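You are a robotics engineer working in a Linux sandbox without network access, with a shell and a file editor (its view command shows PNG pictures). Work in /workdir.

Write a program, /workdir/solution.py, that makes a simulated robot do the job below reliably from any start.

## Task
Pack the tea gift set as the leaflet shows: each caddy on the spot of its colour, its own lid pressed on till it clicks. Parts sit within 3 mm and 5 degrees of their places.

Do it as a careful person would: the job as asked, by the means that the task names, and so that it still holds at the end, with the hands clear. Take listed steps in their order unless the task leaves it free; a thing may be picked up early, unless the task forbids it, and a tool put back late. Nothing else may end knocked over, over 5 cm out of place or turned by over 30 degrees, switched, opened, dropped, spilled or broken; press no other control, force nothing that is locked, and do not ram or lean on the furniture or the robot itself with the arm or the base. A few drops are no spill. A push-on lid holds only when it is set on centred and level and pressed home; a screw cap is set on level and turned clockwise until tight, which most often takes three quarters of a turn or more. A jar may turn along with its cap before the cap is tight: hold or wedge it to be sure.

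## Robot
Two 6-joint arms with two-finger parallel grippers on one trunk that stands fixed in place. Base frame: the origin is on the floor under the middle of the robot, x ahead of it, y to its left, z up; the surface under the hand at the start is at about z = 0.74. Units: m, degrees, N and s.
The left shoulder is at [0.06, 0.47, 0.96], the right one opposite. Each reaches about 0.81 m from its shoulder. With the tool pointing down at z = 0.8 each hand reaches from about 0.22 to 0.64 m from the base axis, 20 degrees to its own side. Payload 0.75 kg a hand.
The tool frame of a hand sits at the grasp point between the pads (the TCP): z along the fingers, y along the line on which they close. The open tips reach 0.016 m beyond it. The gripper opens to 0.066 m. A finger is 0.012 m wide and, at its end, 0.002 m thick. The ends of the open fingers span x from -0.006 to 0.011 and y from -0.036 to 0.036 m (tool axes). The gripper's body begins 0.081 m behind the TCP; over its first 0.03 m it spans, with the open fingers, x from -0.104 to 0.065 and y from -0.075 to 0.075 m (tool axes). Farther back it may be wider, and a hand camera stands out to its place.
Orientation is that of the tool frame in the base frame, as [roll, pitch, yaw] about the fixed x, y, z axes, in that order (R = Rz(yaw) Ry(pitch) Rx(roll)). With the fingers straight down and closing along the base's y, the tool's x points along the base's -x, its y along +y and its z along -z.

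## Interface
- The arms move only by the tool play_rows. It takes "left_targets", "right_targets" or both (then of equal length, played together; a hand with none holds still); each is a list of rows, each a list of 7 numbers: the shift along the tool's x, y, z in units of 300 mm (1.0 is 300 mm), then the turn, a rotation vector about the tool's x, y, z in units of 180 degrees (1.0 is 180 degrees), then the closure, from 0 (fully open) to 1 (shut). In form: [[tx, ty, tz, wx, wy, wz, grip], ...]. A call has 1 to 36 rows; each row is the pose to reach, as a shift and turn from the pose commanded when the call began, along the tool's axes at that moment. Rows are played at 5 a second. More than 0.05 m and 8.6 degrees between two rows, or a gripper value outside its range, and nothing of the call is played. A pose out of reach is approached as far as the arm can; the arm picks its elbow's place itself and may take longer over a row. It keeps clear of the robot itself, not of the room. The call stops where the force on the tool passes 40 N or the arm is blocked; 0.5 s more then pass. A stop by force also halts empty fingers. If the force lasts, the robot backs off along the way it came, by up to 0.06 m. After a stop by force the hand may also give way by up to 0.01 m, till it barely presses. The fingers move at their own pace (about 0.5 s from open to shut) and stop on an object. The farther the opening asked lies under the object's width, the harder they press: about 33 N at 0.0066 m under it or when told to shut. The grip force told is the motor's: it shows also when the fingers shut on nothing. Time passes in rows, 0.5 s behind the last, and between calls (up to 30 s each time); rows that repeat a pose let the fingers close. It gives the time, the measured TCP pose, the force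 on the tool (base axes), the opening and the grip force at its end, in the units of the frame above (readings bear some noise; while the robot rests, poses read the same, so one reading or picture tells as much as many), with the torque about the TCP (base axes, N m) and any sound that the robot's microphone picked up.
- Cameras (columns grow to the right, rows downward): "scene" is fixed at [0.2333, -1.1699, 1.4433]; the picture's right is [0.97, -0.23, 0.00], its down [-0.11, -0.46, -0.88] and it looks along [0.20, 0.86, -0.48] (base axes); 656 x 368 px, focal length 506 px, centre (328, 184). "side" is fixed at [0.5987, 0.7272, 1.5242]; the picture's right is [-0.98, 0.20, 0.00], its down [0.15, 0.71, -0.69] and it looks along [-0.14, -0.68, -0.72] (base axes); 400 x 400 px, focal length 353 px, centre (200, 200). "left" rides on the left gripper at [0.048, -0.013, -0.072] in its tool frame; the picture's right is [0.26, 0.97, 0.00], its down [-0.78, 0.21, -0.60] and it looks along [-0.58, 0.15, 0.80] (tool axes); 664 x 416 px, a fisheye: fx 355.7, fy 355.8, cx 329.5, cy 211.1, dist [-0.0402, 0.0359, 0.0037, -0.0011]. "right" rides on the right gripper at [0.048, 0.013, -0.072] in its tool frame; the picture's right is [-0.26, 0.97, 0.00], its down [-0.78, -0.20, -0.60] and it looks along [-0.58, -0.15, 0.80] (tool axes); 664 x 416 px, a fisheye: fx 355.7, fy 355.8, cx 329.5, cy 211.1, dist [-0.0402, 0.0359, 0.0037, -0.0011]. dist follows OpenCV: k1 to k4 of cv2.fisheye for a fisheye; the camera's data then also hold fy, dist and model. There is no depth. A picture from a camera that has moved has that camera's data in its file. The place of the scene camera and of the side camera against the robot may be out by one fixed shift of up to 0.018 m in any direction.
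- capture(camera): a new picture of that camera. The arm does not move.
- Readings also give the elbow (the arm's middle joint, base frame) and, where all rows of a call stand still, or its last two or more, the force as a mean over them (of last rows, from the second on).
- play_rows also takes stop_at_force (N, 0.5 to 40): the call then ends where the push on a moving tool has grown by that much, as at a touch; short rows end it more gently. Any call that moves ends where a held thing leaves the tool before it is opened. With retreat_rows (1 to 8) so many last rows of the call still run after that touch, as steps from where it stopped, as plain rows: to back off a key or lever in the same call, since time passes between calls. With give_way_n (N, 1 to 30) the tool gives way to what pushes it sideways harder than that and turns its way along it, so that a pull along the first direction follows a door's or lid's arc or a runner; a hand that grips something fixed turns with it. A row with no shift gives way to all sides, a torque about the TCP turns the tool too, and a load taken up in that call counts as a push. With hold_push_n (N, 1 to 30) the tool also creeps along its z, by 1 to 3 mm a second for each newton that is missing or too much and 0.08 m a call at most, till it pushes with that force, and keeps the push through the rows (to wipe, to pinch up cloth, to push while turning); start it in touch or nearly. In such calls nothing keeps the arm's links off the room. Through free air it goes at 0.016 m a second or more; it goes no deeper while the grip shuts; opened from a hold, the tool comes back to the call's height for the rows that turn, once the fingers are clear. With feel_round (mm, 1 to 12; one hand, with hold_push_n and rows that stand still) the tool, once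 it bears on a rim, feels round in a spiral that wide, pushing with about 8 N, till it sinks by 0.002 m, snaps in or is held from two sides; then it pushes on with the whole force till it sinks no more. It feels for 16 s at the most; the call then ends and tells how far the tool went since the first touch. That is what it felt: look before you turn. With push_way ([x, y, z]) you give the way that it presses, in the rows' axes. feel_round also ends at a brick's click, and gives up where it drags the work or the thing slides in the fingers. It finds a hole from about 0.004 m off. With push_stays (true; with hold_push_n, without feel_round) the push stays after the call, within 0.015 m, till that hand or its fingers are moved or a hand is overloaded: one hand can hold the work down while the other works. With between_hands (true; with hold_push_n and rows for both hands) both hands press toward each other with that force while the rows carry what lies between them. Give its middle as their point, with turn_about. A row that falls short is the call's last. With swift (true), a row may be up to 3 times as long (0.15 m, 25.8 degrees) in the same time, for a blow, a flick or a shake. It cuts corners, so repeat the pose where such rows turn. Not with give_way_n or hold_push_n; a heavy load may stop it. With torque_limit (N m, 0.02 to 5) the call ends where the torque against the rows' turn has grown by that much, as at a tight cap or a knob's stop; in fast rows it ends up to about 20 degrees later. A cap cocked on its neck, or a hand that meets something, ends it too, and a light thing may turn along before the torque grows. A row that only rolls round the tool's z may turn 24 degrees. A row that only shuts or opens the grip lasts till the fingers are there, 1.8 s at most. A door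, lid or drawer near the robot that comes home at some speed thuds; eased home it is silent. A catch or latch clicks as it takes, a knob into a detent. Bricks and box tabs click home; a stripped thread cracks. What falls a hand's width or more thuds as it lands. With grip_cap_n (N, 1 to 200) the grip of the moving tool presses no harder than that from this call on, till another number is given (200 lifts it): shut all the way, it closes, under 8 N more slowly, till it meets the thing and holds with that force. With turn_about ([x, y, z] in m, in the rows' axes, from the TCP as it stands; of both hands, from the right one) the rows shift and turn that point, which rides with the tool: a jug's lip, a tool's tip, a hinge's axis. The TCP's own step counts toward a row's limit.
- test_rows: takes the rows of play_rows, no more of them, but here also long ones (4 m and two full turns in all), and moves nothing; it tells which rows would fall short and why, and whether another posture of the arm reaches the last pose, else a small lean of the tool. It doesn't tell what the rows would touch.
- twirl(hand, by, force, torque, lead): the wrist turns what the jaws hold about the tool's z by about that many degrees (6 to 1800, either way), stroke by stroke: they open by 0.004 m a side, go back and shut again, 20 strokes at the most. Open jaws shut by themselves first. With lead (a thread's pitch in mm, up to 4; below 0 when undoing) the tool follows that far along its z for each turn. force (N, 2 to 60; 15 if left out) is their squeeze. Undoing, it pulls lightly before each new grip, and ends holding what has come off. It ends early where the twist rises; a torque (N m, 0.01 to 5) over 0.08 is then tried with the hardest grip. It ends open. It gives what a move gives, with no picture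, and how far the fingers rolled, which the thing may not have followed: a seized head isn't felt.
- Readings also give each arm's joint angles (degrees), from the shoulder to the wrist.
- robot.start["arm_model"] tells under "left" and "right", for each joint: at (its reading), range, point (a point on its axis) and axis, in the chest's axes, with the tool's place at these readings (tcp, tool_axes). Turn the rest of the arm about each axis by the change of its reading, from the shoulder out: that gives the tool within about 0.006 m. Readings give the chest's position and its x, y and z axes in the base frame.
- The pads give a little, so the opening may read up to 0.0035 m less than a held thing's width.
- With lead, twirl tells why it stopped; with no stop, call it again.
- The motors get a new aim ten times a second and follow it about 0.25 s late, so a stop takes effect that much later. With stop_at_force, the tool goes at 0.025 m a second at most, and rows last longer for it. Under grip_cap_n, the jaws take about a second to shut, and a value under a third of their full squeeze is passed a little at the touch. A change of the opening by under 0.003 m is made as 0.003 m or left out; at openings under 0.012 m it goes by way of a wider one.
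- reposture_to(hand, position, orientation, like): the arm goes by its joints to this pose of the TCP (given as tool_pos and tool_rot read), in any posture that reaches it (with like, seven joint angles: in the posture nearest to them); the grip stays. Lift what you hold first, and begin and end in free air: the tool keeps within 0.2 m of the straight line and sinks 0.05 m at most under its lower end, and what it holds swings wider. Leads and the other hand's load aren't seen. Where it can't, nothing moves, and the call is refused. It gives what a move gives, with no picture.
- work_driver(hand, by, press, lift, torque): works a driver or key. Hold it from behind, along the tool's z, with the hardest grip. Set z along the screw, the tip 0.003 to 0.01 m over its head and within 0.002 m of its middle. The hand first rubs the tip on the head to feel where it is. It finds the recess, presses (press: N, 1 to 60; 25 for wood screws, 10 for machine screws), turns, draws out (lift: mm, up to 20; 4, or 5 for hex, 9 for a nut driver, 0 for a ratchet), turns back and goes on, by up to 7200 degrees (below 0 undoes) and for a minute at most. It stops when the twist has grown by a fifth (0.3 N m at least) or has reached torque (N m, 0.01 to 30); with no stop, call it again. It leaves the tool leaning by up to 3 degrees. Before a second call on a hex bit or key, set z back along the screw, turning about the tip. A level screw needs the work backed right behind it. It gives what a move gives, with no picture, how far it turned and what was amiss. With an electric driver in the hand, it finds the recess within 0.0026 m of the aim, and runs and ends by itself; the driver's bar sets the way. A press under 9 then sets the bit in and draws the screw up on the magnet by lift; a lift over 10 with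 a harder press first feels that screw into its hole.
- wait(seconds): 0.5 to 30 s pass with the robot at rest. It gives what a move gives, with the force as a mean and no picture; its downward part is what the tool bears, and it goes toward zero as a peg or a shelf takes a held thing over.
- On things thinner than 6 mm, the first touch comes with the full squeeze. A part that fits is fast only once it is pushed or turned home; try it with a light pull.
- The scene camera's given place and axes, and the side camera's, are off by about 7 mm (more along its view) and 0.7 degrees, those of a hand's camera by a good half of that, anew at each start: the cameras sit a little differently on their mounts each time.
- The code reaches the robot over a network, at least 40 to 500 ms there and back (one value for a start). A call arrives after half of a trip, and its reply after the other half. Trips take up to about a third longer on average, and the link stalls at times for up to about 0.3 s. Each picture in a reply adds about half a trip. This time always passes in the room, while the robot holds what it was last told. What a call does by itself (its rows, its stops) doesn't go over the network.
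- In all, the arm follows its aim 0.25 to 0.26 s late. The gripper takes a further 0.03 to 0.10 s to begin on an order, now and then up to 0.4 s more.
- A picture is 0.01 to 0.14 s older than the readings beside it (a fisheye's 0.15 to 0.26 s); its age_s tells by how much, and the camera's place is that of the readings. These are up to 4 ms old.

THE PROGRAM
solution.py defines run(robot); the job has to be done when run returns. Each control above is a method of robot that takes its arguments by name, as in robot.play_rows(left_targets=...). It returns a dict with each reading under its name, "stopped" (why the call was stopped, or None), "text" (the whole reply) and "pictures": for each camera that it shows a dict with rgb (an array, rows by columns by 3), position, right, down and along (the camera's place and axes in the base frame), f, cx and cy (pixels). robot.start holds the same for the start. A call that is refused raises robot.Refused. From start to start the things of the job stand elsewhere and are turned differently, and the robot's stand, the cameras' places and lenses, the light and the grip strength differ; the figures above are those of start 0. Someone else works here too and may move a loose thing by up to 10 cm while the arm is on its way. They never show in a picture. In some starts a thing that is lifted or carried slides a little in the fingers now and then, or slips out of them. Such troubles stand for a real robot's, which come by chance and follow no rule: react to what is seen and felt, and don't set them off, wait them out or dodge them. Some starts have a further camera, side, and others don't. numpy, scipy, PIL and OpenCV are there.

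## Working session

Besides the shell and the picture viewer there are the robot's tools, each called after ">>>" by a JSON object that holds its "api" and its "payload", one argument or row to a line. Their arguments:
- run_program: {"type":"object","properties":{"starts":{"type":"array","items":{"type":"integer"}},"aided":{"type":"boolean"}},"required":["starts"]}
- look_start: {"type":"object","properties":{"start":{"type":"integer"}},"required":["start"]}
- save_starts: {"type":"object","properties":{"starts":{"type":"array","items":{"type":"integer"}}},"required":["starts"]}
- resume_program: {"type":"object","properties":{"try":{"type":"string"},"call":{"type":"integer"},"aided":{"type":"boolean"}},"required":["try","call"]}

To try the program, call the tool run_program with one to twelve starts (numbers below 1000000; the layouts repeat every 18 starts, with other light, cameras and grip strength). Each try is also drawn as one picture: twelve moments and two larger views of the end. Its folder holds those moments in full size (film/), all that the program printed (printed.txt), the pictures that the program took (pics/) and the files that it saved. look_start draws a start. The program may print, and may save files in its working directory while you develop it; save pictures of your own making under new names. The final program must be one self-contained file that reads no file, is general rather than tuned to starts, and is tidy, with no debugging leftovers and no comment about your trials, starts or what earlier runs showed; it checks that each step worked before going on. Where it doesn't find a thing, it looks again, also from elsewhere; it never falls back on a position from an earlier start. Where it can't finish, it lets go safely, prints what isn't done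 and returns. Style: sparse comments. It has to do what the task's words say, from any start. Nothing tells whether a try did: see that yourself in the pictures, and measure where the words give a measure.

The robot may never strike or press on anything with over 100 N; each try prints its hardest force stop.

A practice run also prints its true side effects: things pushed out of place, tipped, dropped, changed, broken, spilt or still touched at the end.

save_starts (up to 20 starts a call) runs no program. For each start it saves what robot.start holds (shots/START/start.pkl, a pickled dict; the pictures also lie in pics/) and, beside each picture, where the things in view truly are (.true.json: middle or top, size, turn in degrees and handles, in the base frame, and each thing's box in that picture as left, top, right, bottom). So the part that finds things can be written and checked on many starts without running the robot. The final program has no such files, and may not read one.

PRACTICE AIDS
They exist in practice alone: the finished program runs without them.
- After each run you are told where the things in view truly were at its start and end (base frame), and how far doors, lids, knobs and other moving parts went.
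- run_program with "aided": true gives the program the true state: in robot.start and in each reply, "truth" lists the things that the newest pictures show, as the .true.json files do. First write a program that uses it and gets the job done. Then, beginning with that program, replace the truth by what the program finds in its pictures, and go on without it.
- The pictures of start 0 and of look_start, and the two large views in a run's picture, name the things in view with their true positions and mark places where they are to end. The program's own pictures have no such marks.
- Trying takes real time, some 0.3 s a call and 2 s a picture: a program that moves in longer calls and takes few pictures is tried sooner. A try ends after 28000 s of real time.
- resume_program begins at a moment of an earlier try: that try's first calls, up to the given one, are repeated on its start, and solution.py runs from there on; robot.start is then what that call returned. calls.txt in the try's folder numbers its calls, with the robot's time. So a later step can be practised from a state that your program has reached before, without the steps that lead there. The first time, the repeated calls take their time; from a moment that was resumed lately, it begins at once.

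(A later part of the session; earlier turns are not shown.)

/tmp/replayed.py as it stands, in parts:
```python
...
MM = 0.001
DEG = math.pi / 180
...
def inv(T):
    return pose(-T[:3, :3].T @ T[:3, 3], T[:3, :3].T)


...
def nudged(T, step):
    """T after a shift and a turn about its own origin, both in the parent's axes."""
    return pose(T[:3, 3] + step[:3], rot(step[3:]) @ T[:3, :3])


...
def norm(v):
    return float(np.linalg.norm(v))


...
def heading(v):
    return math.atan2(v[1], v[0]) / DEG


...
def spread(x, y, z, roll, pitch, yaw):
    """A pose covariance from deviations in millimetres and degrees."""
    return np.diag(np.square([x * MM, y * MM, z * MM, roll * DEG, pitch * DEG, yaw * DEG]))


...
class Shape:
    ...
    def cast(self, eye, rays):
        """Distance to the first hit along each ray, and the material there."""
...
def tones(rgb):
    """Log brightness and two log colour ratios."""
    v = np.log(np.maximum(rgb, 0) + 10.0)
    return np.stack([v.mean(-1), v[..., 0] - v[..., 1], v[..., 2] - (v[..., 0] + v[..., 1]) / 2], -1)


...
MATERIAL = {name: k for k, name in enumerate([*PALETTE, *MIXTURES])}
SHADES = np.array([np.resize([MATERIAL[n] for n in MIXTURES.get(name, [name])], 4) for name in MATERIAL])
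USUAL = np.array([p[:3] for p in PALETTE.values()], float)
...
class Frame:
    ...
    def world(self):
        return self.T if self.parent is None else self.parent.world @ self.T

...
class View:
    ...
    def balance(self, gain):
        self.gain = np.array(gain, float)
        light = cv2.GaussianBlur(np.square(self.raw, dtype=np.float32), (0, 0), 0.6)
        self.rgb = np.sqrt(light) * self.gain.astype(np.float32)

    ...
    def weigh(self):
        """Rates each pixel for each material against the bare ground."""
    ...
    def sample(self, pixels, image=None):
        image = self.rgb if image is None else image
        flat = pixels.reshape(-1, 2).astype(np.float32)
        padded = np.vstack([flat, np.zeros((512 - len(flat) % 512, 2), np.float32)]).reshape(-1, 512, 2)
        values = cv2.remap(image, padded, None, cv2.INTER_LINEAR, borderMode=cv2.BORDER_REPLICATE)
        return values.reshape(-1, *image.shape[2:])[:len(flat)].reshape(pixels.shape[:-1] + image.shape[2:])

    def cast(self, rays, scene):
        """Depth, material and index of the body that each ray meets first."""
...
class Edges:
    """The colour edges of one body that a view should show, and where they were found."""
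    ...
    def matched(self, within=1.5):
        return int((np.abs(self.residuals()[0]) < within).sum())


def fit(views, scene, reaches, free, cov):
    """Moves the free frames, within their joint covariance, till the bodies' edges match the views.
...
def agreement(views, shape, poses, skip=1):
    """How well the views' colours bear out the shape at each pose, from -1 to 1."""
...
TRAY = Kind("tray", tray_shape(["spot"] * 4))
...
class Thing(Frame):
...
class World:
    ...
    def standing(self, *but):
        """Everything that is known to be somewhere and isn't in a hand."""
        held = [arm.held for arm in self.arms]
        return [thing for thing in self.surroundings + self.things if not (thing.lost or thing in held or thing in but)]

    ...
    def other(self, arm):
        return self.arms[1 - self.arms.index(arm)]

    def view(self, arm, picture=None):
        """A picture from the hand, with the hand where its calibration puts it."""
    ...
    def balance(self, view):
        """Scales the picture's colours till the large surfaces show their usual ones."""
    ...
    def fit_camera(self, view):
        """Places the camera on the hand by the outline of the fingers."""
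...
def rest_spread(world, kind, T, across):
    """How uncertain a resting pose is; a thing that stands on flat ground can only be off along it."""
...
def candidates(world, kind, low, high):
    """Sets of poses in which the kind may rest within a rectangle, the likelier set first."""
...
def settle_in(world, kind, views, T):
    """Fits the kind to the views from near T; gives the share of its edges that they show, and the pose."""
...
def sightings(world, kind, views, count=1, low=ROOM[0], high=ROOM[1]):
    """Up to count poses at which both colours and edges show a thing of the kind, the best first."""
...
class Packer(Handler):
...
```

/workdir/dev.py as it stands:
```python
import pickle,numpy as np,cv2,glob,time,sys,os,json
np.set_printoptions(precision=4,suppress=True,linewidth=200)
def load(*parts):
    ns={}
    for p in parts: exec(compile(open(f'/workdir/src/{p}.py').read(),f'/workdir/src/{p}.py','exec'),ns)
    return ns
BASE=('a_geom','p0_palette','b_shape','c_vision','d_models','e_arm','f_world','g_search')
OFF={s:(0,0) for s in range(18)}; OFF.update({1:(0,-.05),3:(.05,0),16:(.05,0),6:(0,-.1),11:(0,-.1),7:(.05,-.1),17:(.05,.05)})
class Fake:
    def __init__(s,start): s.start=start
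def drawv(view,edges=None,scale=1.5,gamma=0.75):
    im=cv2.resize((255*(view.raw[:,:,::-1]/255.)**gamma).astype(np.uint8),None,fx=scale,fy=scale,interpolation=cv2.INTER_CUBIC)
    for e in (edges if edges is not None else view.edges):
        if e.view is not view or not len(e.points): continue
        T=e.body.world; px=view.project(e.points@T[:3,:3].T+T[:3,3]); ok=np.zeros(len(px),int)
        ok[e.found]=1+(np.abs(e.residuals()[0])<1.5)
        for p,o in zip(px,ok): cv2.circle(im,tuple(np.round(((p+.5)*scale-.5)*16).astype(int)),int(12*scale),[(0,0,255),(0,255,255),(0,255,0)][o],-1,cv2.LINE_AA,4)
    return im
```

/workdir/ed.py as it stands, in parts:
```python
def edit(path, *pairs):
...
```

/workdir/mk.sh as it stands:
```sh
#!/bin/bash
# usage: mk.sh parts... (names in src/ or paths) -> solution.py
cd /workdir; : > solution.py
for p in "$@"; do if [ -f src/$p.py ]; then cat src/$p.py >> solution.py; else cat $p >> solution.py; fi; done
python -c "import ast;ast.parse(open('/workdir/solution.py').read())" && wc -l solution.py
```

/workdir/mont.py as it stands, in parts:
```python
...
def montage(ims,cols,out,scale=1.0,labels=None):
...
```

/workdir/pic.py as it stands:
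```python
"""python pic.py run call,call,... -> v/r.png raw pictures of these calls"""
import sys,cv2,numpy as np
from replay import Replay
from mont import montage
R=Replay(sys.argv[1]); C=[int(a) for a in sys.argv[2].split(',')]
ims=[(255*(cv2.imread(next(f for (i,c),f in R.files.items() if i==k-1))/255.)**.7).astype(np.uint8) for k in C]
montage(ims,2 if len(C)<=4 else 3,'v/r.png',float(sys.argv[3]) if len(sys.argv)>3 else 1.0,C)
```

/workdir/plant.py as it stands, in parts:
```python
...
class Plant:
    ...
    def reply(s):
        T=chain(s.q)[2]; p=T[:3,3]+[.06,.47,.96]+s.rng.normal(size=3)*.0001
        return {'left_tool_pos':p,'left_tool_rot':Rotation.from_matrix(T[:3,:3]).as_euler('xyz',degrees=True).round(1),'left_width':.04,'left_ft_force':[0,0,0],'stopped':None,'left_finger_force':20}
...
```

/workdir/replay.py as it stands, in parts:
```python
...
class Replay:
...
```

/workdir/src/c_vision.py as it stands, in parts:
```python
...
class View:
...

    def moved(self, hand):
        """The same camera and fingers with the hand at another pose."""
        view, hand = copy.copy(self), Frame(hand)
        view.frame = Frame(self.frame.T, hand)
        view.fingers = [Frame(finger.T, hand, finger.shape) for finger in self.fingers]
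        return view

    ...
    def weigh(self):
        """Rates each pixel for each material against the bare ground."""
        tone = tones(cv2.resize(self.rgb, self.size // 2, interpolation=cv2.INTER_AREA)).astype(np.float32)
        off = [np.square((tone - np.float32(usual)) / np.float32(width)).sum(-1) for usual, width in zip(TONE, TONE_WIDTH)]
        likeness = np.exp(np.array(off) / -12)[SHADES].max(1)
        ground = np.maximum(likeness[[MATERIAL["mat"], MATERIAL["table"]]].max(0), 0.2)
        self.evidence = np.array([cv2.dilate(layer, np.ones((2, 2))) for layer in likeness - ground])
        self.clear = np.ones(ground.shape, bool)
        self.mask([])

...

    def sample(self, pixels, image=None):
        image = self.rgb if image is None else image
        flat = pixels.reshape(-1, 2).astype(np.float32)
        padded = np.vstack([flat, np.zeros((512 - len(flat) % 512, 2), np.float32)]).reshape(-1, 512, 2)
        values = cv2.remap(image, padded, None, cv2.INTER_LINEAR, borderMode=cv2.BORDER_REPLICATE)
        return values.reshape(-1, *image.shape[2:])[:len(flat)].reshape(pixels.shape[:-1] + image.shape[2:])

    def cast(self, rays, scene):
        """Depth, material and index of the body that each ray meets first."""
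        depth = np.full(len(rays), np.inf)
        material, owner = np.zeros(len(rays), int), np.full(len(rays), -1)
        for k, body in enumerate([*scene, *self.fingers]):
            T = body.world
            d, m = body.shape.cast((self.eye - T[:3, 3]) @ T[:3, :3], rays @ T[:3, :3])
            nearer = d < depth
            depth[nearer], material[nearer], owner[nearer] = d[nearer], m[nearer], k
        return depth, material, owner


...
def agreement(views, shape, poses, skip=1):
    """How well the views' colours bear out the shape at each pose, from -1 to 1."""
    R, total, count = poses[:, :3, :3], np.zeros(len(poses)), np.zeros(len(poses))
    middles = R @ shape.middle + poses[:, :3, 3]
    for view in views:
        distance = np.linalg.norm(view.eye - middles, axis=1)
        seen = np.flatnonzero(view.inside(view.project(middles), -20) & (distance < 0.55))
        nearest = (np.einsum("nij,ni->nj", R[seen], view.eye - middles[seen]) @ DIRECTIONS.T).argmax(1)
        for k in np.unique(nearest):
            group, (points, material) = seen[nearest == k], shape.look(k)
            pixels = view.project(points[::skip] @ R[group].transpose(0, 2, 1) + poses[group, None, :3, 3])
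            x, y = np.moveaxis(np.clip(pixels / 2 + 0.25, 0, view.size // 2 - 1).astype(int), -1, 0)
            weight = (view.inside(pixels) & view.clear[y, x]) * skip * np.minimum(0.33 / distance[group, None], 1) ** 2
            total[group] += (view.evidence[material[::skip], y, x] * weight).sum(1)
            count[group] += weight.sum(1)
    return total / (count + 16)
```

```bash
cd /workdir && cp -r src bak/src_e && cat ed.py && grep -n "\.rgb\|\.raw\|\.sample(\|evidence\|\.gain" src/[a-k]_*.py sv.py snaps.py replay.py pic.py dev.py | grep -v old_vision; cat sv.py snaps.py; cat runs/021_start41/dev.txt | head -20; head -60 runs/021_start41/calls.txt
```

```text
def edit(path, *pairs):
    p='/workdir/src/'+path+'.py' if '/' not in path else '/workdir/'+path; s=open(p).read()
    for a,b in zip(pairs[::2],pairs[1::2]):
        if isinstance(a,tuple):
            i=s.index(a[0]); j=s.index(a[1],i) if a[1] else len(s); s=s[:i]+b+s[j:]; continue
        assert s.count(a)==1,(path,a,s.count(a))
        s=s.replace(a,b)
    open(p,'w').write(s)
src/c_vision.py:47:        self.raw = np.asarray(picture["rgb"])
src/c_vision.py:48:        self.size = np.array(self.raw.shape[1::-1])
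src/c_vision.py:52:        self.gain = np.array(gain, float)
src/c_vision.py:53:        light = cv2.GaussianBlur(np.square(self.raw, dtype=np.float32), (0, 0), 0.6)
src/c_vision.py:54:        self.rgb = np.sqrt(light) * self.gain.astype(np.float32)
src/c_vision.py:68:        tone = tones(cv2.resize(self.rgb, self.size // 2, interpolation=cv2.INTER_AREA)).astype(np.float32)
src/c_vision.py:72:        self.evidence = np.array([cv2.dilate(layer, np.ones((2, 2))) for layer in likeness - ground])
src/c_vision.py:113:        image = self.rgb if image is None else image
src/c_vision.py:161:        rgb = sum(self.view.sample(line + k * across) for k in (-1, 0, 1)) / 3
src/c_vision.py:240:            total[group] += (view.evidence[material[::skip], y, x] * weight).sum(1)
src/e_arm.py:69:        self.held, self.grip, self.gain, self.sounds = None, 0.0, np.ones(3), ""
src/f_world.py:94:        view = View(picture, Frame(arm.camera, arm.hand), arm.fingers(), arm.gain)
src/f_world.py:102:        seen = view.sample(pixels)
src/f_world.py:111:            view.balance(view.gain * np.median(USUAL[material[plain]] / np.maximum(seen[plain], 1), 0))
src/f_world.py:112:            view.arm.gain = view.gain
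src/i_skills.py:167:            misfits = misfit(tones(view.sample(pixels))[:, None], [MATERIAL[colour] for colour in COLOURS])
dev.py:12:    im=cv2.resize((255*(view.raw[:,:,::-1]/255.)**gamma).astype(np.uint8),None,fx=scale,fy=scale,interpolation=cv2.INTER_CUBIC)
"""python sv.py run calls [scale] : fitted views from snaps -> v/r.png"""
from snaps import *
C=[int(a) for a in sys.argv[2].split(',')]; sc=float(sys.argv[3]) if len(sys.argv)>3 else 1.2; ims=[]; names=[]
for v in snaps(sys.argv[1],C):
    E=[Edges(v,t,v.scene,4) for t in v.scene if isinstance(t,Thing) and t.kind not in (TABLE,LEAFLET,PLATFORM)]
    ims.append(drawv(v,E,sc,0.6)); names.append(v.call)
montage(ims,2 if len(ims)<=4 else 3,'v/r.png',1.0,names)
"""Rebuilds fitted views from a run's snaps.pkl with the current src."""
from replay import *
from dev import *
NS=load(*BASE,'h_plan','i_skills','k_hands'); globals().update(NS)
class A: pass
def snaps(run,calls=None,skip=1):
    R=Replay(run); S={}
    for s in pickle.load(open(run+'/snaps.pkl','rb')): S[s['call']]=s
    for c in sorted(S)[::skip]:
        s=S[c]
        if calls is not None and c not in calls or c==0: continue
        hand=Frame(s['hand']); v=View(R.reply(c-1)['pictures'][s['side']],Frame(s['camera'],hand),[Frame(T,hand,FINGERS[g]) for T,g in zip(s['fingers'],(-1,1))],s['gain'])
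        things=[]
        for k,T,e,m,held,packed,lost in s['things']:
            t=Thing(eval(k),T); t.expected,t.matched,t.held,t.packed,t.lost=e,m,held,packed,lost
            if not lost: things.append(t)
        other=[Frame(T,None,sh) for T,sh in zip(s['other'],(FINGERS[-1],FINGERS[1],PALM,FOREARM))]
        v.things=things; v.scene=[b for b in things+other if v.shows(b)]; v.call=c; v.truth=R.log[c-1][2].get('truth'); v.tag=R.log[c-1][2]['tag']
        yield v
[50 104s] FOUND [('cover', 514, -403, 0), ('long div', 492, -193, 0), ('short di', 337, -56, 0), ('short di', 418, 7, 0), ('short di', 377, -57, 0), ('green ca', 626, 271, 0), ('blue cad', 358, 333, 0), ('orange c', 455, 243, 0), ('blue lid', 521, 388, 0), ('orange l', 318, 108, 2), ('black li', 415, 139, 0), ('cup', 359, 213, 0)] missing ['black caddy', 'green lid', 'cup'] 83s
[67 167s] FOUND [('cup', 401, 68, 0), ('cup', 647, 158, 0), ('cup', 486, 148, 0)] missing ['black caddy', 'green lid'] 7s
[84 214s] FOUND [] missing ['black caddy', 'green lid'] 4s
[103 259s] FOUND [] missing ['black caddy', 'green lid'] 6s
[120 301s] FOUND [] missing ['black caddy', 'green lid'] 5s
[120 301s] MAT [ -0.8 -25.6  -0.   -0.    0.    0. ] ['green', 'blue', 'orange', 'black'] worst [('est-true [-0.3 50.  -0.1] tilt 0.0/0', 'short divider'), ('est-true [13.9 45.7 -1.3] tilt 0.1/0', 'cover'), ('est-true [-3.4 45.5  0.3] tilt 0.3/0', 'long divider')]
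[120 301s] PICK long divider right lean 20 x -50 cost 0.8 final at [ 486. -198.  765.] q [ 39.  27. 111. -27.  28.  61.]
[121 313s]  vantage right long divider True [ 490. -290.  871.]
[122 313s]  watch 155/193 moved [ 2.1  1.6  0.3  0.   0.1 -1.4] est-true [-1.1 47.3  0.6] tilt 0.1/0
[124 322s] TROUBLE something has moved
[124 322s] AUDIT []
[128 332s] FOUND [('long div', 441, -379, 0)] missing ['black caddy', 'green lid'] 2s
[145 372s] FOUND [] missing ['black caddy', 'green lid'] 5s
[162 411s] FOUND [] missing ['black caddy', 'green lid'] 4s
[181 455s] FOUND [] missing ['black caddy', 'green lid'] 5s
[200 498s] FOUND [] missing ['black caddy', 'green lid'] 4s
[200 498s] TROUBLE there is no way to pack the long divider
[200 498s] AUDIT []
[200 498s] TROUBLE there is no way to pack the long divider
[200 498s] AUDIT []
1 1.5 s reposture_to
2 5.1 s play_rows
3 5.9 s reposture_to
4 9.2 s play_rows
5 9.2 s capture
6 12.8 s play_rows
7 12.9 s capture
8 17.9 s play_rows
9 17.9 s capture
10 21.6 s play_rows
11 21.7 s capture
12 25.7 s play_rows
13 25.8 s capture
14 30.5 s play_rows
15 30.6 s capture
16 35.0 s play_rows
17 35.0 s capture
18 38.3 s play_rows
19 38.4 s capture
20 43.4 s play_rows
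21 43.5 s capture
22 46.6 s play_rows
23 46.7 s capture
24 49.6 s play_rows
25 49.7 s capture
26 52.3 s play_rows
27 52.6 s capture
28 56.9 s play_rows
29 56.9 s capture
30 62.6 s play_rows
31 67.6 s play_rows
32 67.7 s capture
33 72.5 s play_rows
34 72.6 s capture
35 77.9 s play_rows
36 77.9 s capture
37 81.7 s play_rows
38 81.8 s capture
39 86.1 s play_rows
40 86.2 s capture
41 91.5 s play_rows
42 91.6 s capture
43 94.3 s play_rows
44 94.4 s capture
45 96.9 s play_rows
46 97.0 s capture
47 101.2 s play_rows
48 101.4 s capture
49 103.6 s play_rows
50 103.7 s capture
51 137.9 s play_rows
52 140.0 s play_rows
53 140.0 s capture
54 143.7 s play_rows
55 143.8 s capture
56 147.5 s play_rows
57 147.6 s capture
58 150.3 s play_rows
59 150.4 s capture
60 153.6 s play_rows
```

```bash
cd /workdir && cat plant.py t43.py; cat replay.py
```

```text
"""Friction + command-noise model of an arm, to tune settle offline."""
from snaps import *
np.set_printoptions(precision=2,suppress=True,linewidth=220)
TRUE_LAG=np.array([[0.12,2.2,0.92,0.2,0.24,0.18],[-0.12,0.33,0.08,-0.2,-0.24,-0.18]])*DEG
class Plant:
    class Refused(Exception): pass
    def __init__(s,q,rng):
        s.rng=rng; s.q=q.copy(); s.lag=TRUE_LAG+rng.normal(size=(2,6))*[.02,.12,.08,.04,.06,.04]*DEG; s.calls=0; s.noise=np.zeros(6); s.trace=[]
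        s.start=s.reply()
    def reply(s):
        T=chain(s.q)[2]; p=T[:3,3]+[.06,.47,.96]+s.rng.normal(size=3)*.0001
        return {'left_tool_pos':p,'left_tool_rot':Rotation.from_matrix(T[:3,:3]).as_euler('xyz',degrees=True).round(1),'left_width':.04,'left_ft_force':[0,0,0],'stopped':None,'left_finger_force':20}
    def play_rows(s,left_targets):
        s.calls+=1; last=s.command; c=s.command; e=s.rng.normal(size=6)*[.04,.1,.05,.07,.1,.07]*DEG
        for r in left_targets:
            T=c@pose(np.array(r[:3])*.3,rot(np.array(r[3:6])*np.pi))
            if norm(gap(T,last))>1e-7: s.noise=s.rng.normal(size=6)*[.6*MM,.6*MM,.55*MM,*[.1*DEG]*3]; moved=True
            else: continue
            last=T; qc=solve(nudged(T,s.noise))[0]; lag=s.lag+e; lag[:,1]*=max(.5,norm(chain(qc)[1][3,:2])/.52)
            s.q=np.clip(s.q,qc+lag[1],qc+lag[0]); s.trace.append(s.q)
        s.command=last
        return s.reply()
def scenarios():
    if os.path.exists('/tmp/scen.pkl'): return pickle.load(open('/tmp/scen.pkl','rb'))
    S=[]
    for run in sorted(glob.glob('runs/02[01]*')):
        if not os.path.exists(run+'/calls.pkl'): continue
        log=pickle.load(open(run+'/calls.pkl','rb'))[1]; seen=None
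        for s in pickle.load(open(run+'/snaps.pkl','rb')):
            tag=log[s['call']-1][2]['tag']; held=[t for t in s['things'] if t[4]]
            if 'line_up' in tag and held and held[0][0][:3] in('CAD','LID','CUP') and held[0][0]!=seen:
                seen=held[0][0]; sg=1 if s['side']=='left' else -1
                S.append((solve(shifted(s['hand'],-np.array([.06,.47*sg,.96])))[0],inv(s['hand'])@held[0][1],held[0][0]))
    pickle.dump(S,open('/tmp/scen.pkl','wb')); return S
class Held:
    def __init__(s,T,kind): s.T,s.kind,s.shape=T,Kind('caddy',kind.shape,0.0),kind.shape
def trial(A,sc,rng,across=.9*MM,up=1.5*MM):
    q,T,k=sc; P=Plant(q,rng); arm=A(P,'left'); arm.held=Held(T,eval(k)); goal=arm.true(q)
    q0=arm.joints(reachable(arm,shifted(goal,.06*UP)),-.01); q1=arm.joints(shifted(goal,.022*UP),-.01)
    if q0 is None or q1 is None: return None
    P.q=q0.copy(); arm.read(P.reply()); P.command=arm.command=chain(q0-arm.trail(q0))[2]
    arm.follow([q0+(q1-q0)*u for u in eased(4)]); P.calls=0
    arm.settle(goal,across,up); n=P.calls; m=arm.miss(goal)
    low=shifted(arm.hand.T,apply(shifted(goal,-.012*UP),arm.marks()[0])-apply(arm.hand.T,arm.marks()[0]))
    P.trace=[]; arm.move(low,.004,free=False); m2=arm.miss(low)
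    return q[2]/DEG,n,m[0]/MM,abs(m[1])/MM,m2[0]/MM,abs(m2[1])/MM
def report(A,name,N=4,**k):
    rng=np.random.default_rng(0); R=np.array([r for sc in scenarios() for _ in range(N) if (r:=trial(A,sc,rng,**k))])
    for lo,hi in ((20,46),(46,60),(60,140)):
        x=R[(R[:,0]>=lo)&(R[:,0]<hi)]
        print(f'{name:10} q3 {lo}-{hi} n={len(x)} calls',x[:,1].mean().round(1),np.percentile(x[:,1],[90,98]),'xy',np.percentile(x[:,2],[50,90,98]),'z',np.percentile(x[:,3],[50,90,98]),'| descent xy',np.percentile(x[:,4],[50,90,98]),'z',np.percentile(x[:,5],[50,90]))
if __name__=='__main__':
    print(len(scenarios())); report(Arm,'now')
    M=pickle.load(open('/tmp/moves.pkl','rb'))
    import re
    n=[int(l.split('settle')[1].split()[0]) for r in glob.glob('runs/02[01]*/dev.txt') for l in open(r) if '  settle' in l]
    print('real',np.mean(n),np.bincount(n)/len(n))
from plant import *
import plant
SC=np.array([.6*MM,.6*MM,.55*MM,*[.1*DEG]*3]); JIT=np.array([.05,.16,.1,.08,.12,.08])*DEG
RNG=np.random.default_rng(5); DRAW=RNG.normal(size=(2,96,6)); DRAW=np.concatenate([DRAW,-DRAW],1)
class B(Arm):
    wz=.5; learn=.25; soft=None; wr=.04
    def nudge(self,T,wz,free=True):
        goal=self.joints(T,-.004)
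        if goal is None: return False
        R=chain(goal)[2][:3,:3]
        W=np.vstack([jacobian(goal,R@m)[:3]*[[1],[1],[wz]] for m in self.marks()]+[self.wr*jacobian(goal)[3:]])
        Ji=np.linalg.inv(jacobian(goal)); noise=DRAW[0]*SC@Ji.T+DRAW[1]*JIT
        lo,hi=self.trail(goal,np.ones(6)),self.trail(goal,-np.ones(6))
        mid=goal-self.trail(goal,np.clip((goal-self.q)/(0.3*DEG),-1,1)); sd=(hi-lo)/3+0.1*DEG
        for _ in range(6):
            aims=mid+sd*RNG.normal(size=(120,6)); aims[0]=mid
            at=aims[:,None]+noise
            err=np.square((np.clip(self.q,at+lo,at+hi)-goal)@W.T).sum(2)
            cost=(err if self.soft is None else 1-np.exp(-err/(self.soft*MM)**2/2)).mean(1)
            best=aims[np.argsort(cost)[:15]]; mid,sd=best.mean(0),best.std(0)*1.2
        q0=self.q.copy(); done=self.play([mid]*3)
        if done and free and self.learn:
            way=np.where(np.abs(self.q-q0)>.15*DEG,np.sign(self.q-q0),0); k=way!=0
            if k.any():
                miss=(self.q-mid-self.trail(goal,way))[k]; C=np.cov(noise.T)[np.ix_(k,k)]; P=np.diag(JIT[k]**2)*self.learn
                d=np.zeros(6); d[k]=P@np.linalg.solve(C+P,miss); self.lag+=d*(0.7+0.3*np.outer([-1,1],way))
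        return done
    def settle(self,T,across,up,**o):
        for _ in range(12):
            miss,turn=self.miss(T),norm(gap(self.hand.T,T)[3:])/DEG
            if abs(miss[1])<up and turn<1.5 and miss[0]<across: break
            if not self.nudge(T,min(1,across/up)): return False
        return True
    def move(self,T,step=.02,**o):
        return self.nudge(T,.2,False)
report(Arm,'now')
report(B,'mc')
class C(B): soft=1.0
report(C,'mc soft')
class D(B): learn=0
report(D,'nolearn')
"""Replays a run's calls offline. own=True uses the run's own solution.py, else the current src."""
import pickle,glob,os,sys,re,numpy as np,cv2
from dev import drawv
from mont import montage
class End(BaseException): pass
def tag(name):
    f=sys._getframe(2); N=[]
    while f: N.append(f.f_code.co_name); f=f.f_back
    N=[n for n in N[::-1] if n in ('survey','search','pick','place','recover','inspect','watch','travel','settle','jaws','check_hold','carry','line_up','press','rest','release','withdraw','park','sync','sits','vantage','audit')]
    return (name,*N)
class Replay:
    class Refused(Exception): pass
    def __init__(s,run,upto=10**9):
        s.start,s.log=pickle.load(open(run+'/calls.pkl','rb')); s.i=0; s.upto=upto; s.own=True; s.seen=[]; s.tags=[l[2].get('tag') for l in s.log]
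        s.files={}; fs=sorted(f for f in glob.glob(run+'/pics/*.png') if not os.path.basename(f).startswith('000')); fs.sort(key=lambda f:int(os.path.basename(f).split('_')[0])); k=0
        for i,(n,kw,rep) in enumerate(s.log):
            for c in rep['pictures']: s.files[i,c]=fs[k]; k+=1
    def reply(s,i):
        n,kw,rep=s.log[i]
        return {**rep,'pictures':{c:{**p,'rgb':cv2.imread(s.files[i,c])[:,:,::-1].copy()} for c,p in rep['pictures'].items()}}
    def __getattr__(s,name):
        def call(**k):
            t=tag(name)
            if s.own: s.seen.append(t)
            elif s.i<len(s.log) and s.tags[s.i]!=t:
                same=[j for j in range(s.i-1,max(s.i-8,0),-1) if s.tags[j]==t]
                ahead=[j for j in range(s.i,min(s.i+14,len(s.log))) if s.tags[j]==t]
                if same and all(x[0]==t[0] or x[1:3]==t[1:3] for x in s.tags[same[0]:s.i]) and len({x[1:3] for x in s.tags[same[0]:s.i]})==1:
                    return s.reply(max(j for j in range(s.i) if s.log[j][0]==name))
                if not ahead: print('DIVERGED at',s.i+1,t,s.tags[s.i]); raise End
                s.i=ahead[0]
            if s.i>=min(len(s.log),s.upto): raise End
            if s.log[s.i][0]!=name: print('DIVERGED at',s.i+1,name,s.log[s.i][0]); raise End
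            s.i+=1; return s.reply(s.i-1)
        return call
def namespace(run,own=True,extra=('exp/log.py',)):
    ns={'NOFILE':1}
    if own: src=open(run+'/solution.py').read()
    else: src=''.join(open(f'/workdir/src/{p}.py').read() for p in open('/workdir/mkall.sh').read().split('mk.sh')[1].split('"')[0].split())+''.join(open('/workdir/'+e).read() for e in extra)
    cwd=os.getcwd(); os.chdir(run); open('/tmp/replayed.py','w').write(src)
    exec(compile(src,'/tmp/replayed.py','exec'),ns); os.chdir(cwd)
    return ns
def play(run,upto=10**9,own=True,draw=(),quiet=True,ns=None,hook=None,scale=1.5):
    ns=ns or namespace(run,own); R=Replay(run,upto); shots={}; box={}
    if not own:
        R.own=False
        if R.tags[0] is None:
            if not os.path.exists(run+'/tags.pkl'):
                n0=namespace(run); n0['say']=lambda *a:None; n0['print']=lambda *a:None; R0=Replay(run)
                try: n0['run'](R0)
                except End: pass
                pickle.dump(R0.seen,open(run+'/tags.pkl','wb'))
            R.tags=pickle.load(open(run+'/tags.pkl','rb')); R.log=R.log[:len(R.tags)]
    ns['POS']=R
    if quiet: ns['say']=lambda *a:None
    W=ns['World']; learn=W.learn; init=W.__init__
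    def init2(self,*a): box['w']=self; init(self,*a)
    def learn2(self,view,*a,**k):
        r=learn(self,view,*a,**k); box['view']=view
        if R.i in draw: shots[R.i]=drawv(view,getattr(view,'edges',[]),scale)
        if hook: hook(R.i,self,view)
        return r
    W.learn=learn2; W.__init__=init2
    try: ns['run'](R)
    except End: pass
    W.learn=learn; W.__init__=init
    return ns,box.get('w'),box.get('view'),shots
if __name__=='__main__':
    run=sys.argv[1]; draw=[int(a) for a in sys.argv[2].split(',')]; own='cur' not in sys.argv
    ns,w,v,shots=play(run,max(draw),own,draw,quiet='say' not in sys.argv,scale=1.5 if len(draw)<=4 else 1)
    montage(list(shots.values()),2 if len(shots)<=4 else 3,'v/r.png',1.0,list(shots))
```

```bash
cd /workdir && export OMP_NUM_THREADS=1 && python sv.py runs/021_start41 5,7,9,32,34,36 0.9
```

```text
(no output)
```

View /workdir/v/r.png

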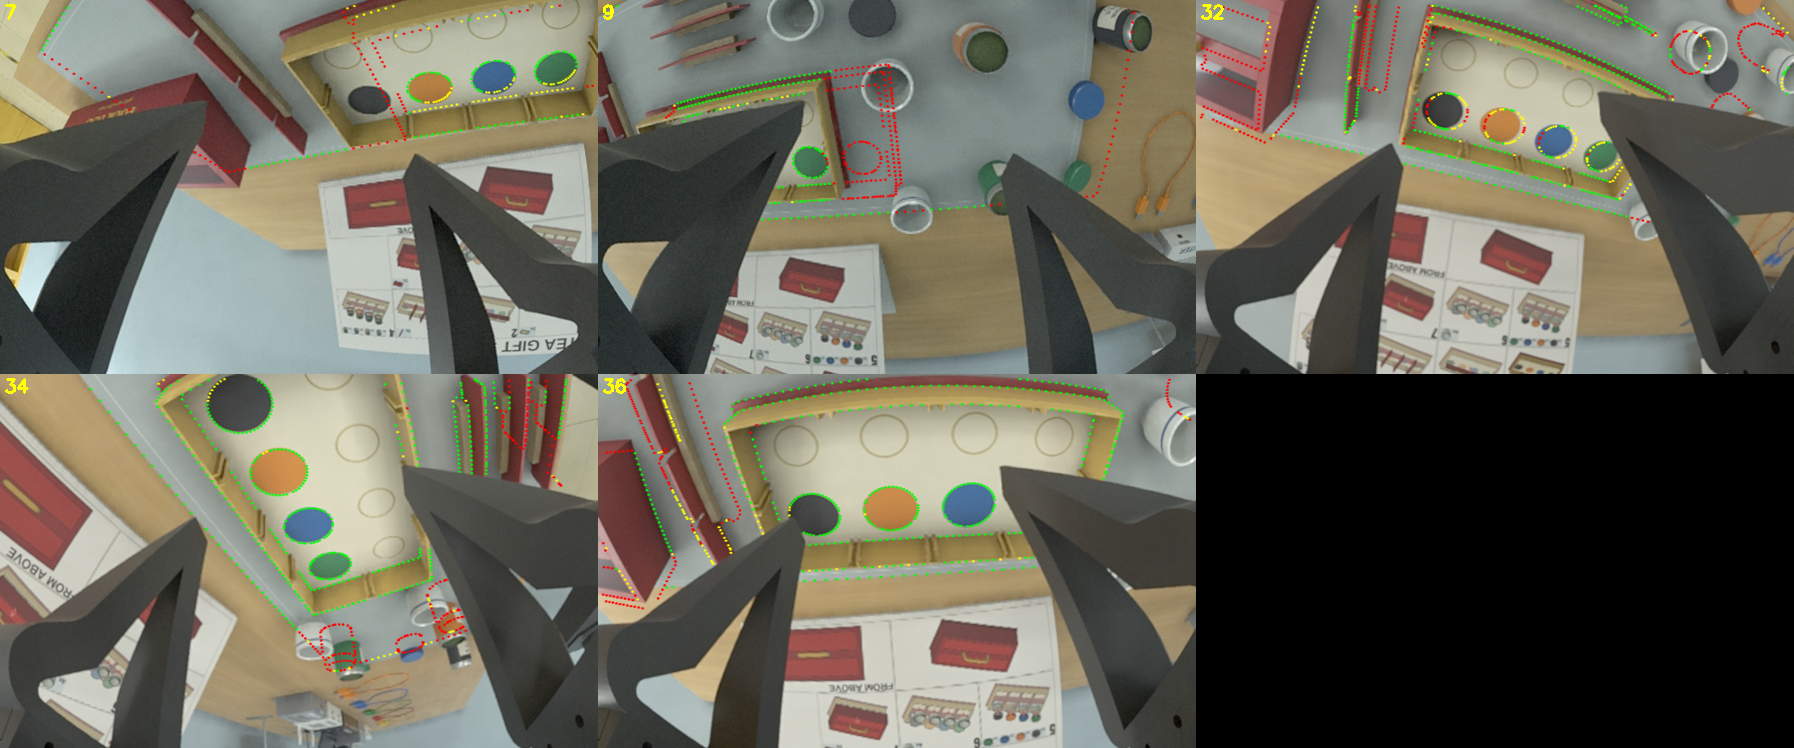

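```bash
cd /workdir && export OMP_NUM_THREADS=1 && ls runs/021_start41/pics | head -8; cat mont.py | head -20; python - <<'E'
import cv2,glob
from mont import montage
import os
ims=[];names=[]
for r in ['021_start41','021_start38','021_start44','021_start47','021_start52','021_start53']:
    f=sorted(f for f in glob.glob(f'runs/{r}/pics/*.png') if not os.path.basename(f).startswith('000'))
    ims.append(cv2.imread(f[0])); names.append(r[4:])
montage(ims,3,'v/r.png',0.9,names)
E
```

```text
000_left.json
000_left.png
000_right.json
000_right.png
000_scene.json
000_scene.png
000_side.json
000_side.png
import cv2,numpy as np,sys
def montage(ims,cols,out,scale=1.0,labels=None):
    ims=[cv2.resize(i,None,fx=scale,fy=scale,interpolation=cv2.INTER_CUBIC if scale>1 else cv2.INTER_AREA) for i in ims]
    h=max(i.shape[0] for i in ims); w=max(i.shape[1] for i in ims)
    rows=(len(ims)+cols-1)//cols
    M=np.zeros((h*rows,w*cols,3),np.uint8)
    for k,i in enumerate(ims):
        i=i.copy()
        if labels: cv2.putText(i,str(labels[k]),(4,18),0,0.6,(0,255,255),2)
        M[k//cols*h:k//cols*h+i.shape[0],k%cols*w:k%cols*w+i.shape[1]]=i
    cv2.imwrite(out,M)
if __name__=='__main__':
    import os
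    out,cols,scale=sys.argv[1],int(sys.argv[2]),float(sys.argv[3]); fs=sys.argv[4:]
    montage([cv2.imread(f) for f in fs],cols,out,scale,[os.path.basename(f)[:-4] for f in fs])
```

View /workdir/v/r.png

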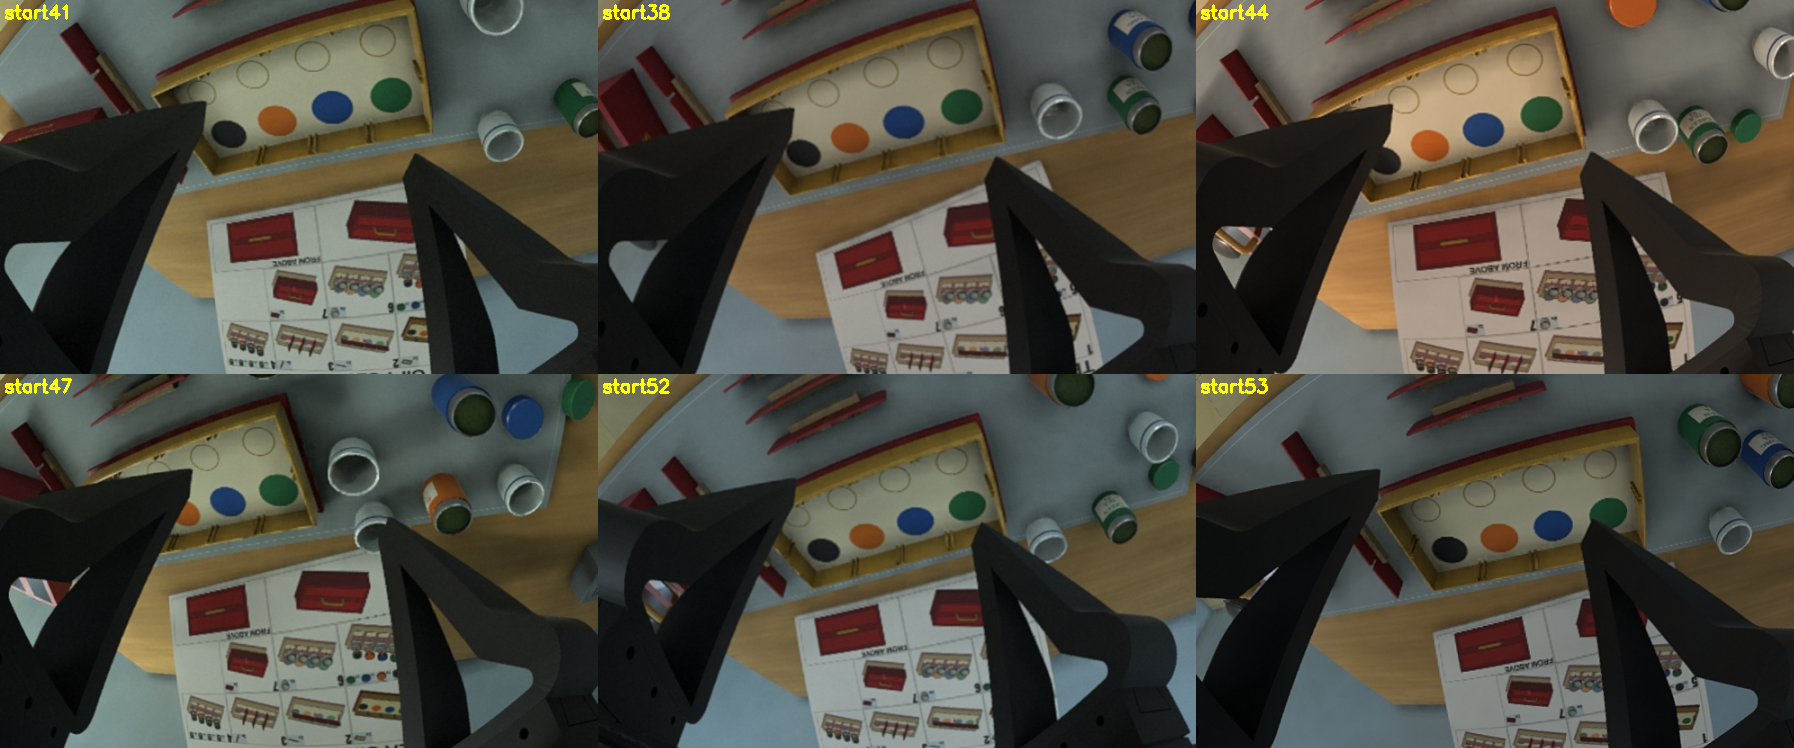

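```bash
cd /workdir && export OMP_NUM_THREADS=1 && python - <<'E'
from ed import edit
edit('c_vision',
('        self.raw = np.asarray(picture["rgb"])','    def moved'),
'''        light = cv2.GaussianBlur(np.square(picture["rgb"], dtype=np.float32), (0, 0), 0.6)
        self.image = np.uint16(128 * np.sqrt(light))
        self.size, self.gain = np.array(light.shape[1::-1]), gain

''',
'tone = tones(cv2.resize(self.rgb, self.size // 2, interpolation=cv2.INTER_AREA)).astype(np.float32)',
'tone = np.float32(tones(cv2.resize(self.image, self.size // 2, interpolation=cv2.INTER_AREA) * self.gain / 128))',
('        likeness = np.exp(np.array(off) / -12)','        self.clear = '),
'''        likeness = [np.exp(np.minimum.reduce([off[k] for k in shades]) / -12) for shades in SHADES]
        ground = np.maximum(likeness[MATERIAL["mat"]], likeness[MATERIAL["table"]]).clip(0.2)
        self.evidence = np.int8([100 * cv2.dilate(layer - ground, np.ones((2, 2))) for layer in likeness])
''',
('    def sample(self, pixels, image=None):','    def cast(self, rays, scene)'),
'''    def sample(self, pixels):
        flat = pixels.reshape(-1, 2).astype(np.float32)
        padded = np.vstack([flat, np.zeros((512 - len(flat) % 512, 2), np.float32)]).reshape(-1, 512, 2)
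        values = cv2.remap(self.image, padded, None, cv2.INTER_LINEAR, borderMode=cv2.BORDER_REPLICATE)
        return values.reshape(-1, 3)[:len(flat)].reshape(*pixels.shape[:-1], 3) * self.gain / 128

''',
'return total / (count + 16)','return total / 100 / (count + 16)')
edit('f_world',
'''            view.balance(view.gain * np.median(USUAL[material[plain]] / np.maximum(seen[plain], 1), 0))
            view.arm.gain = view.gain''',
'''            view.gain = view.arm.gain = view.gain * np.median(USUAL[material[plain]] / np.maximum(seen[plain], 1), 0)''')
edit('./dev.py','view.raw[:,:,::-1]/255.','view.image[:,:,::-1]/128/255.')
E
cat > t44.py <<'E'
"""first tray sightings in all logged runs"""
from snaps import *
NS2=load(*BASE,'h_plan','i_skills','k_hands','j_job'); globals().update(NS2)
np.set_printoptions(precision=2,suppress=True,linewidth=220)
import time
class Fake:
    class Refused(Exception): pass
    def __init__(s,start): s.start=start
def firsts(run):
    R=Replay(run); w=Packer(Fake(R.start)); out={}
    for i,(n,k,rep) in enumerate(R.log):
        if n=='capture' and k['camera'] not in out: out[k['camera']]=R.reply(i)['pictures'][k['camera']]
        if len(out)==2: break
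    return w,out
if __name__=='__main__':
    w,P=firsts('runs/021_start41'); arm=w.arms[0]; w.fit_camera(w.first_views[arm]); v=w.view(arm,P['left']); v.weigh()
    poses=next(candidates(w,TRAY,(0.35,-.4),(.8,.35))); s=agreement([v],TRAY.shape,poses)
    for b in np.argsort(-s)[:4]:
        share,T=settle_in(w,TRAY,[v],poses[b]); print(s[b],poses[b][:3,3],heading(poses[b][:,0]),share,T[:3,3],heading(T[:,0]))
E
python t44.py
```

```text
0.21813559322033896 [0.53 0.01 0.75] 0.0 0.35467980295566504 [0.53 0.01 0.75] 0.23423923299585298
0.18779661016949153 [0.53 0.03 0.75] 0.0 0.3333333333333333 [0.53 0.02 0.75] -1.4526305991602984
0.16659470281424543 [ 0.53 -0.05  0.75] 0.0 0.29896907216494845 [ 0.53 -0.06  0.75] -1.2803869604788443
0.15169491525423728 [0.53 0.06 0.75] 0.0 0.28292682926829266 [0.53 0.07 0.75] 0.5407758023211118
```

```bash
cd /workdir && export OMP_NUM_THREADS=1 && python - <<'E'
from ed import edit
edit('g_search',
'''    edges, _ = fit(showing, scene, {thing: reach}, [thing], rest_spread(world, kind, thing.T, 4))
''','''    if kind is TRAY:
        # The tray is sought before the camera's tilt and height are known.
        edges, _ = fit(showing, [thing], {thing: 30}, [thing], spread(15, 15, 20, 5, 5, 5))
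    else:
        edges, _ = fit(showing, scene, {thing: reach}, [thing], rest_spread(world, kind, thing.T, 4))
''',
'''scene = [thing, *(other for other in world.standing() if other.kind is not TRAY or kind is not TRAY)]''',
'''scene = [thing, *world.standing()]''')
E
cat > t45.py <<'E'
from t44 import *
rng=np.random.default_rng(0)
for run in sorted(glob.glob('runs/0[12]*')):
    if not os.path.exists(run+'/calls.pkl') or run<'runs/017': continue
    w,P=firsts(run); line=run
    for arm in w.arms:
        w.fit_camera(w.first_views[arm]); v=w.view(arm,P[arm.side]); v.weigh(); T0=v.frame.parent.T.copy(); rel=[]; sh=[]
        for k in range(3):
            v.frame.parent.T=nudged(T0,np.r_[rng.normal(size=3)*6*MM,rng.normal(size=3)*3*DEG]*(k>0))
            F=sightings(w,TRAY,[v],1,(0.35,-.4),(.8,.35))
            if not F: rel.append(np.full(3,np.nan)); sh.append(0); continue
            rel.append((inv(v.frame.world)@F[0])[:3,3]*1e3); E=Edges(v,t:=Thing(TRAY,F[0]),[t],3); sh.append(E.matched()/E.expected)
        line+=f' {arm.side} {np.array(sh)} {np.linalg.norm(rel-rel[0],axis=1)[1:].round(1)}'
    print(line,flush=True)
E
time python t45.py
```

```text
runs/019_start28 left [0.97 0.97 0.97] [0.1 0.1] right [0.93 0.92 0.92] [0.1 0. ]
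runs/019_start33 left [0.94 0.94 0.94] [0.2 0.1] right [0.94 0.94 0.94] [0.1 0.1]
runs/019_start36 left [0.97 0.97 0.97] [0. 0.] right [0.95 0.95 0.96] [0.1 0. ]
runs/020_start37 left [0.97 0.97 0.97] [0.1 0. ] right [0.95 0.95 0.95] [0. 0.]
runs/020_start43 left [0.97 0.97 0.97] [0. 0.] right [0.97 0.97 0.97] [0.1 0.1]
runs/020_start45 left [0.98 0.98 0.98] [0.1 0.1] right [0.91 0.91 0.9 ] [0.1 0.1]
runs/021_start38 left [0.98 0.98 0.98] [0. 0.] right [0.93 0.93 0.93] [0.2 0.1]
runs/021_start41 left [0.98 0.98 0.98] [0.1 0.1] right [0.9  0.91 0.9 ] [0.1 0.1]
runs/021_start44 left [0.94 0.94 0.94] [0. 0.] right [0.95 0.95 0.95] [0.1 0. ]
runs/021_start47 left [0.94 0.94 0.95] [0.1 0.4] right [0.96 0.96 0.96] [0.1 0. ]
runs/021_start49 left [0.97 0.96 0.97] [0.1 0. ] right [0.9  0.91 0.91] [0.1 0.1]
runs/021_start52 left [0.98 0.98 0.98] [0.  0.1] right [0.96 0.96 0.96] [0.2 0.2]
runs/021_start53 left [0.96 0.96 0.96] [0.  0.1] right [0.99 0.99 0.99] [0. 0.]
runs/021_start63 left [0.99 0.99 0.99] [0.1 0. ] right [0.96 0.96 0.96] [0.1 0. ]
real	1m9.649s
user	1m7.326s
sys	0m2.247s
```

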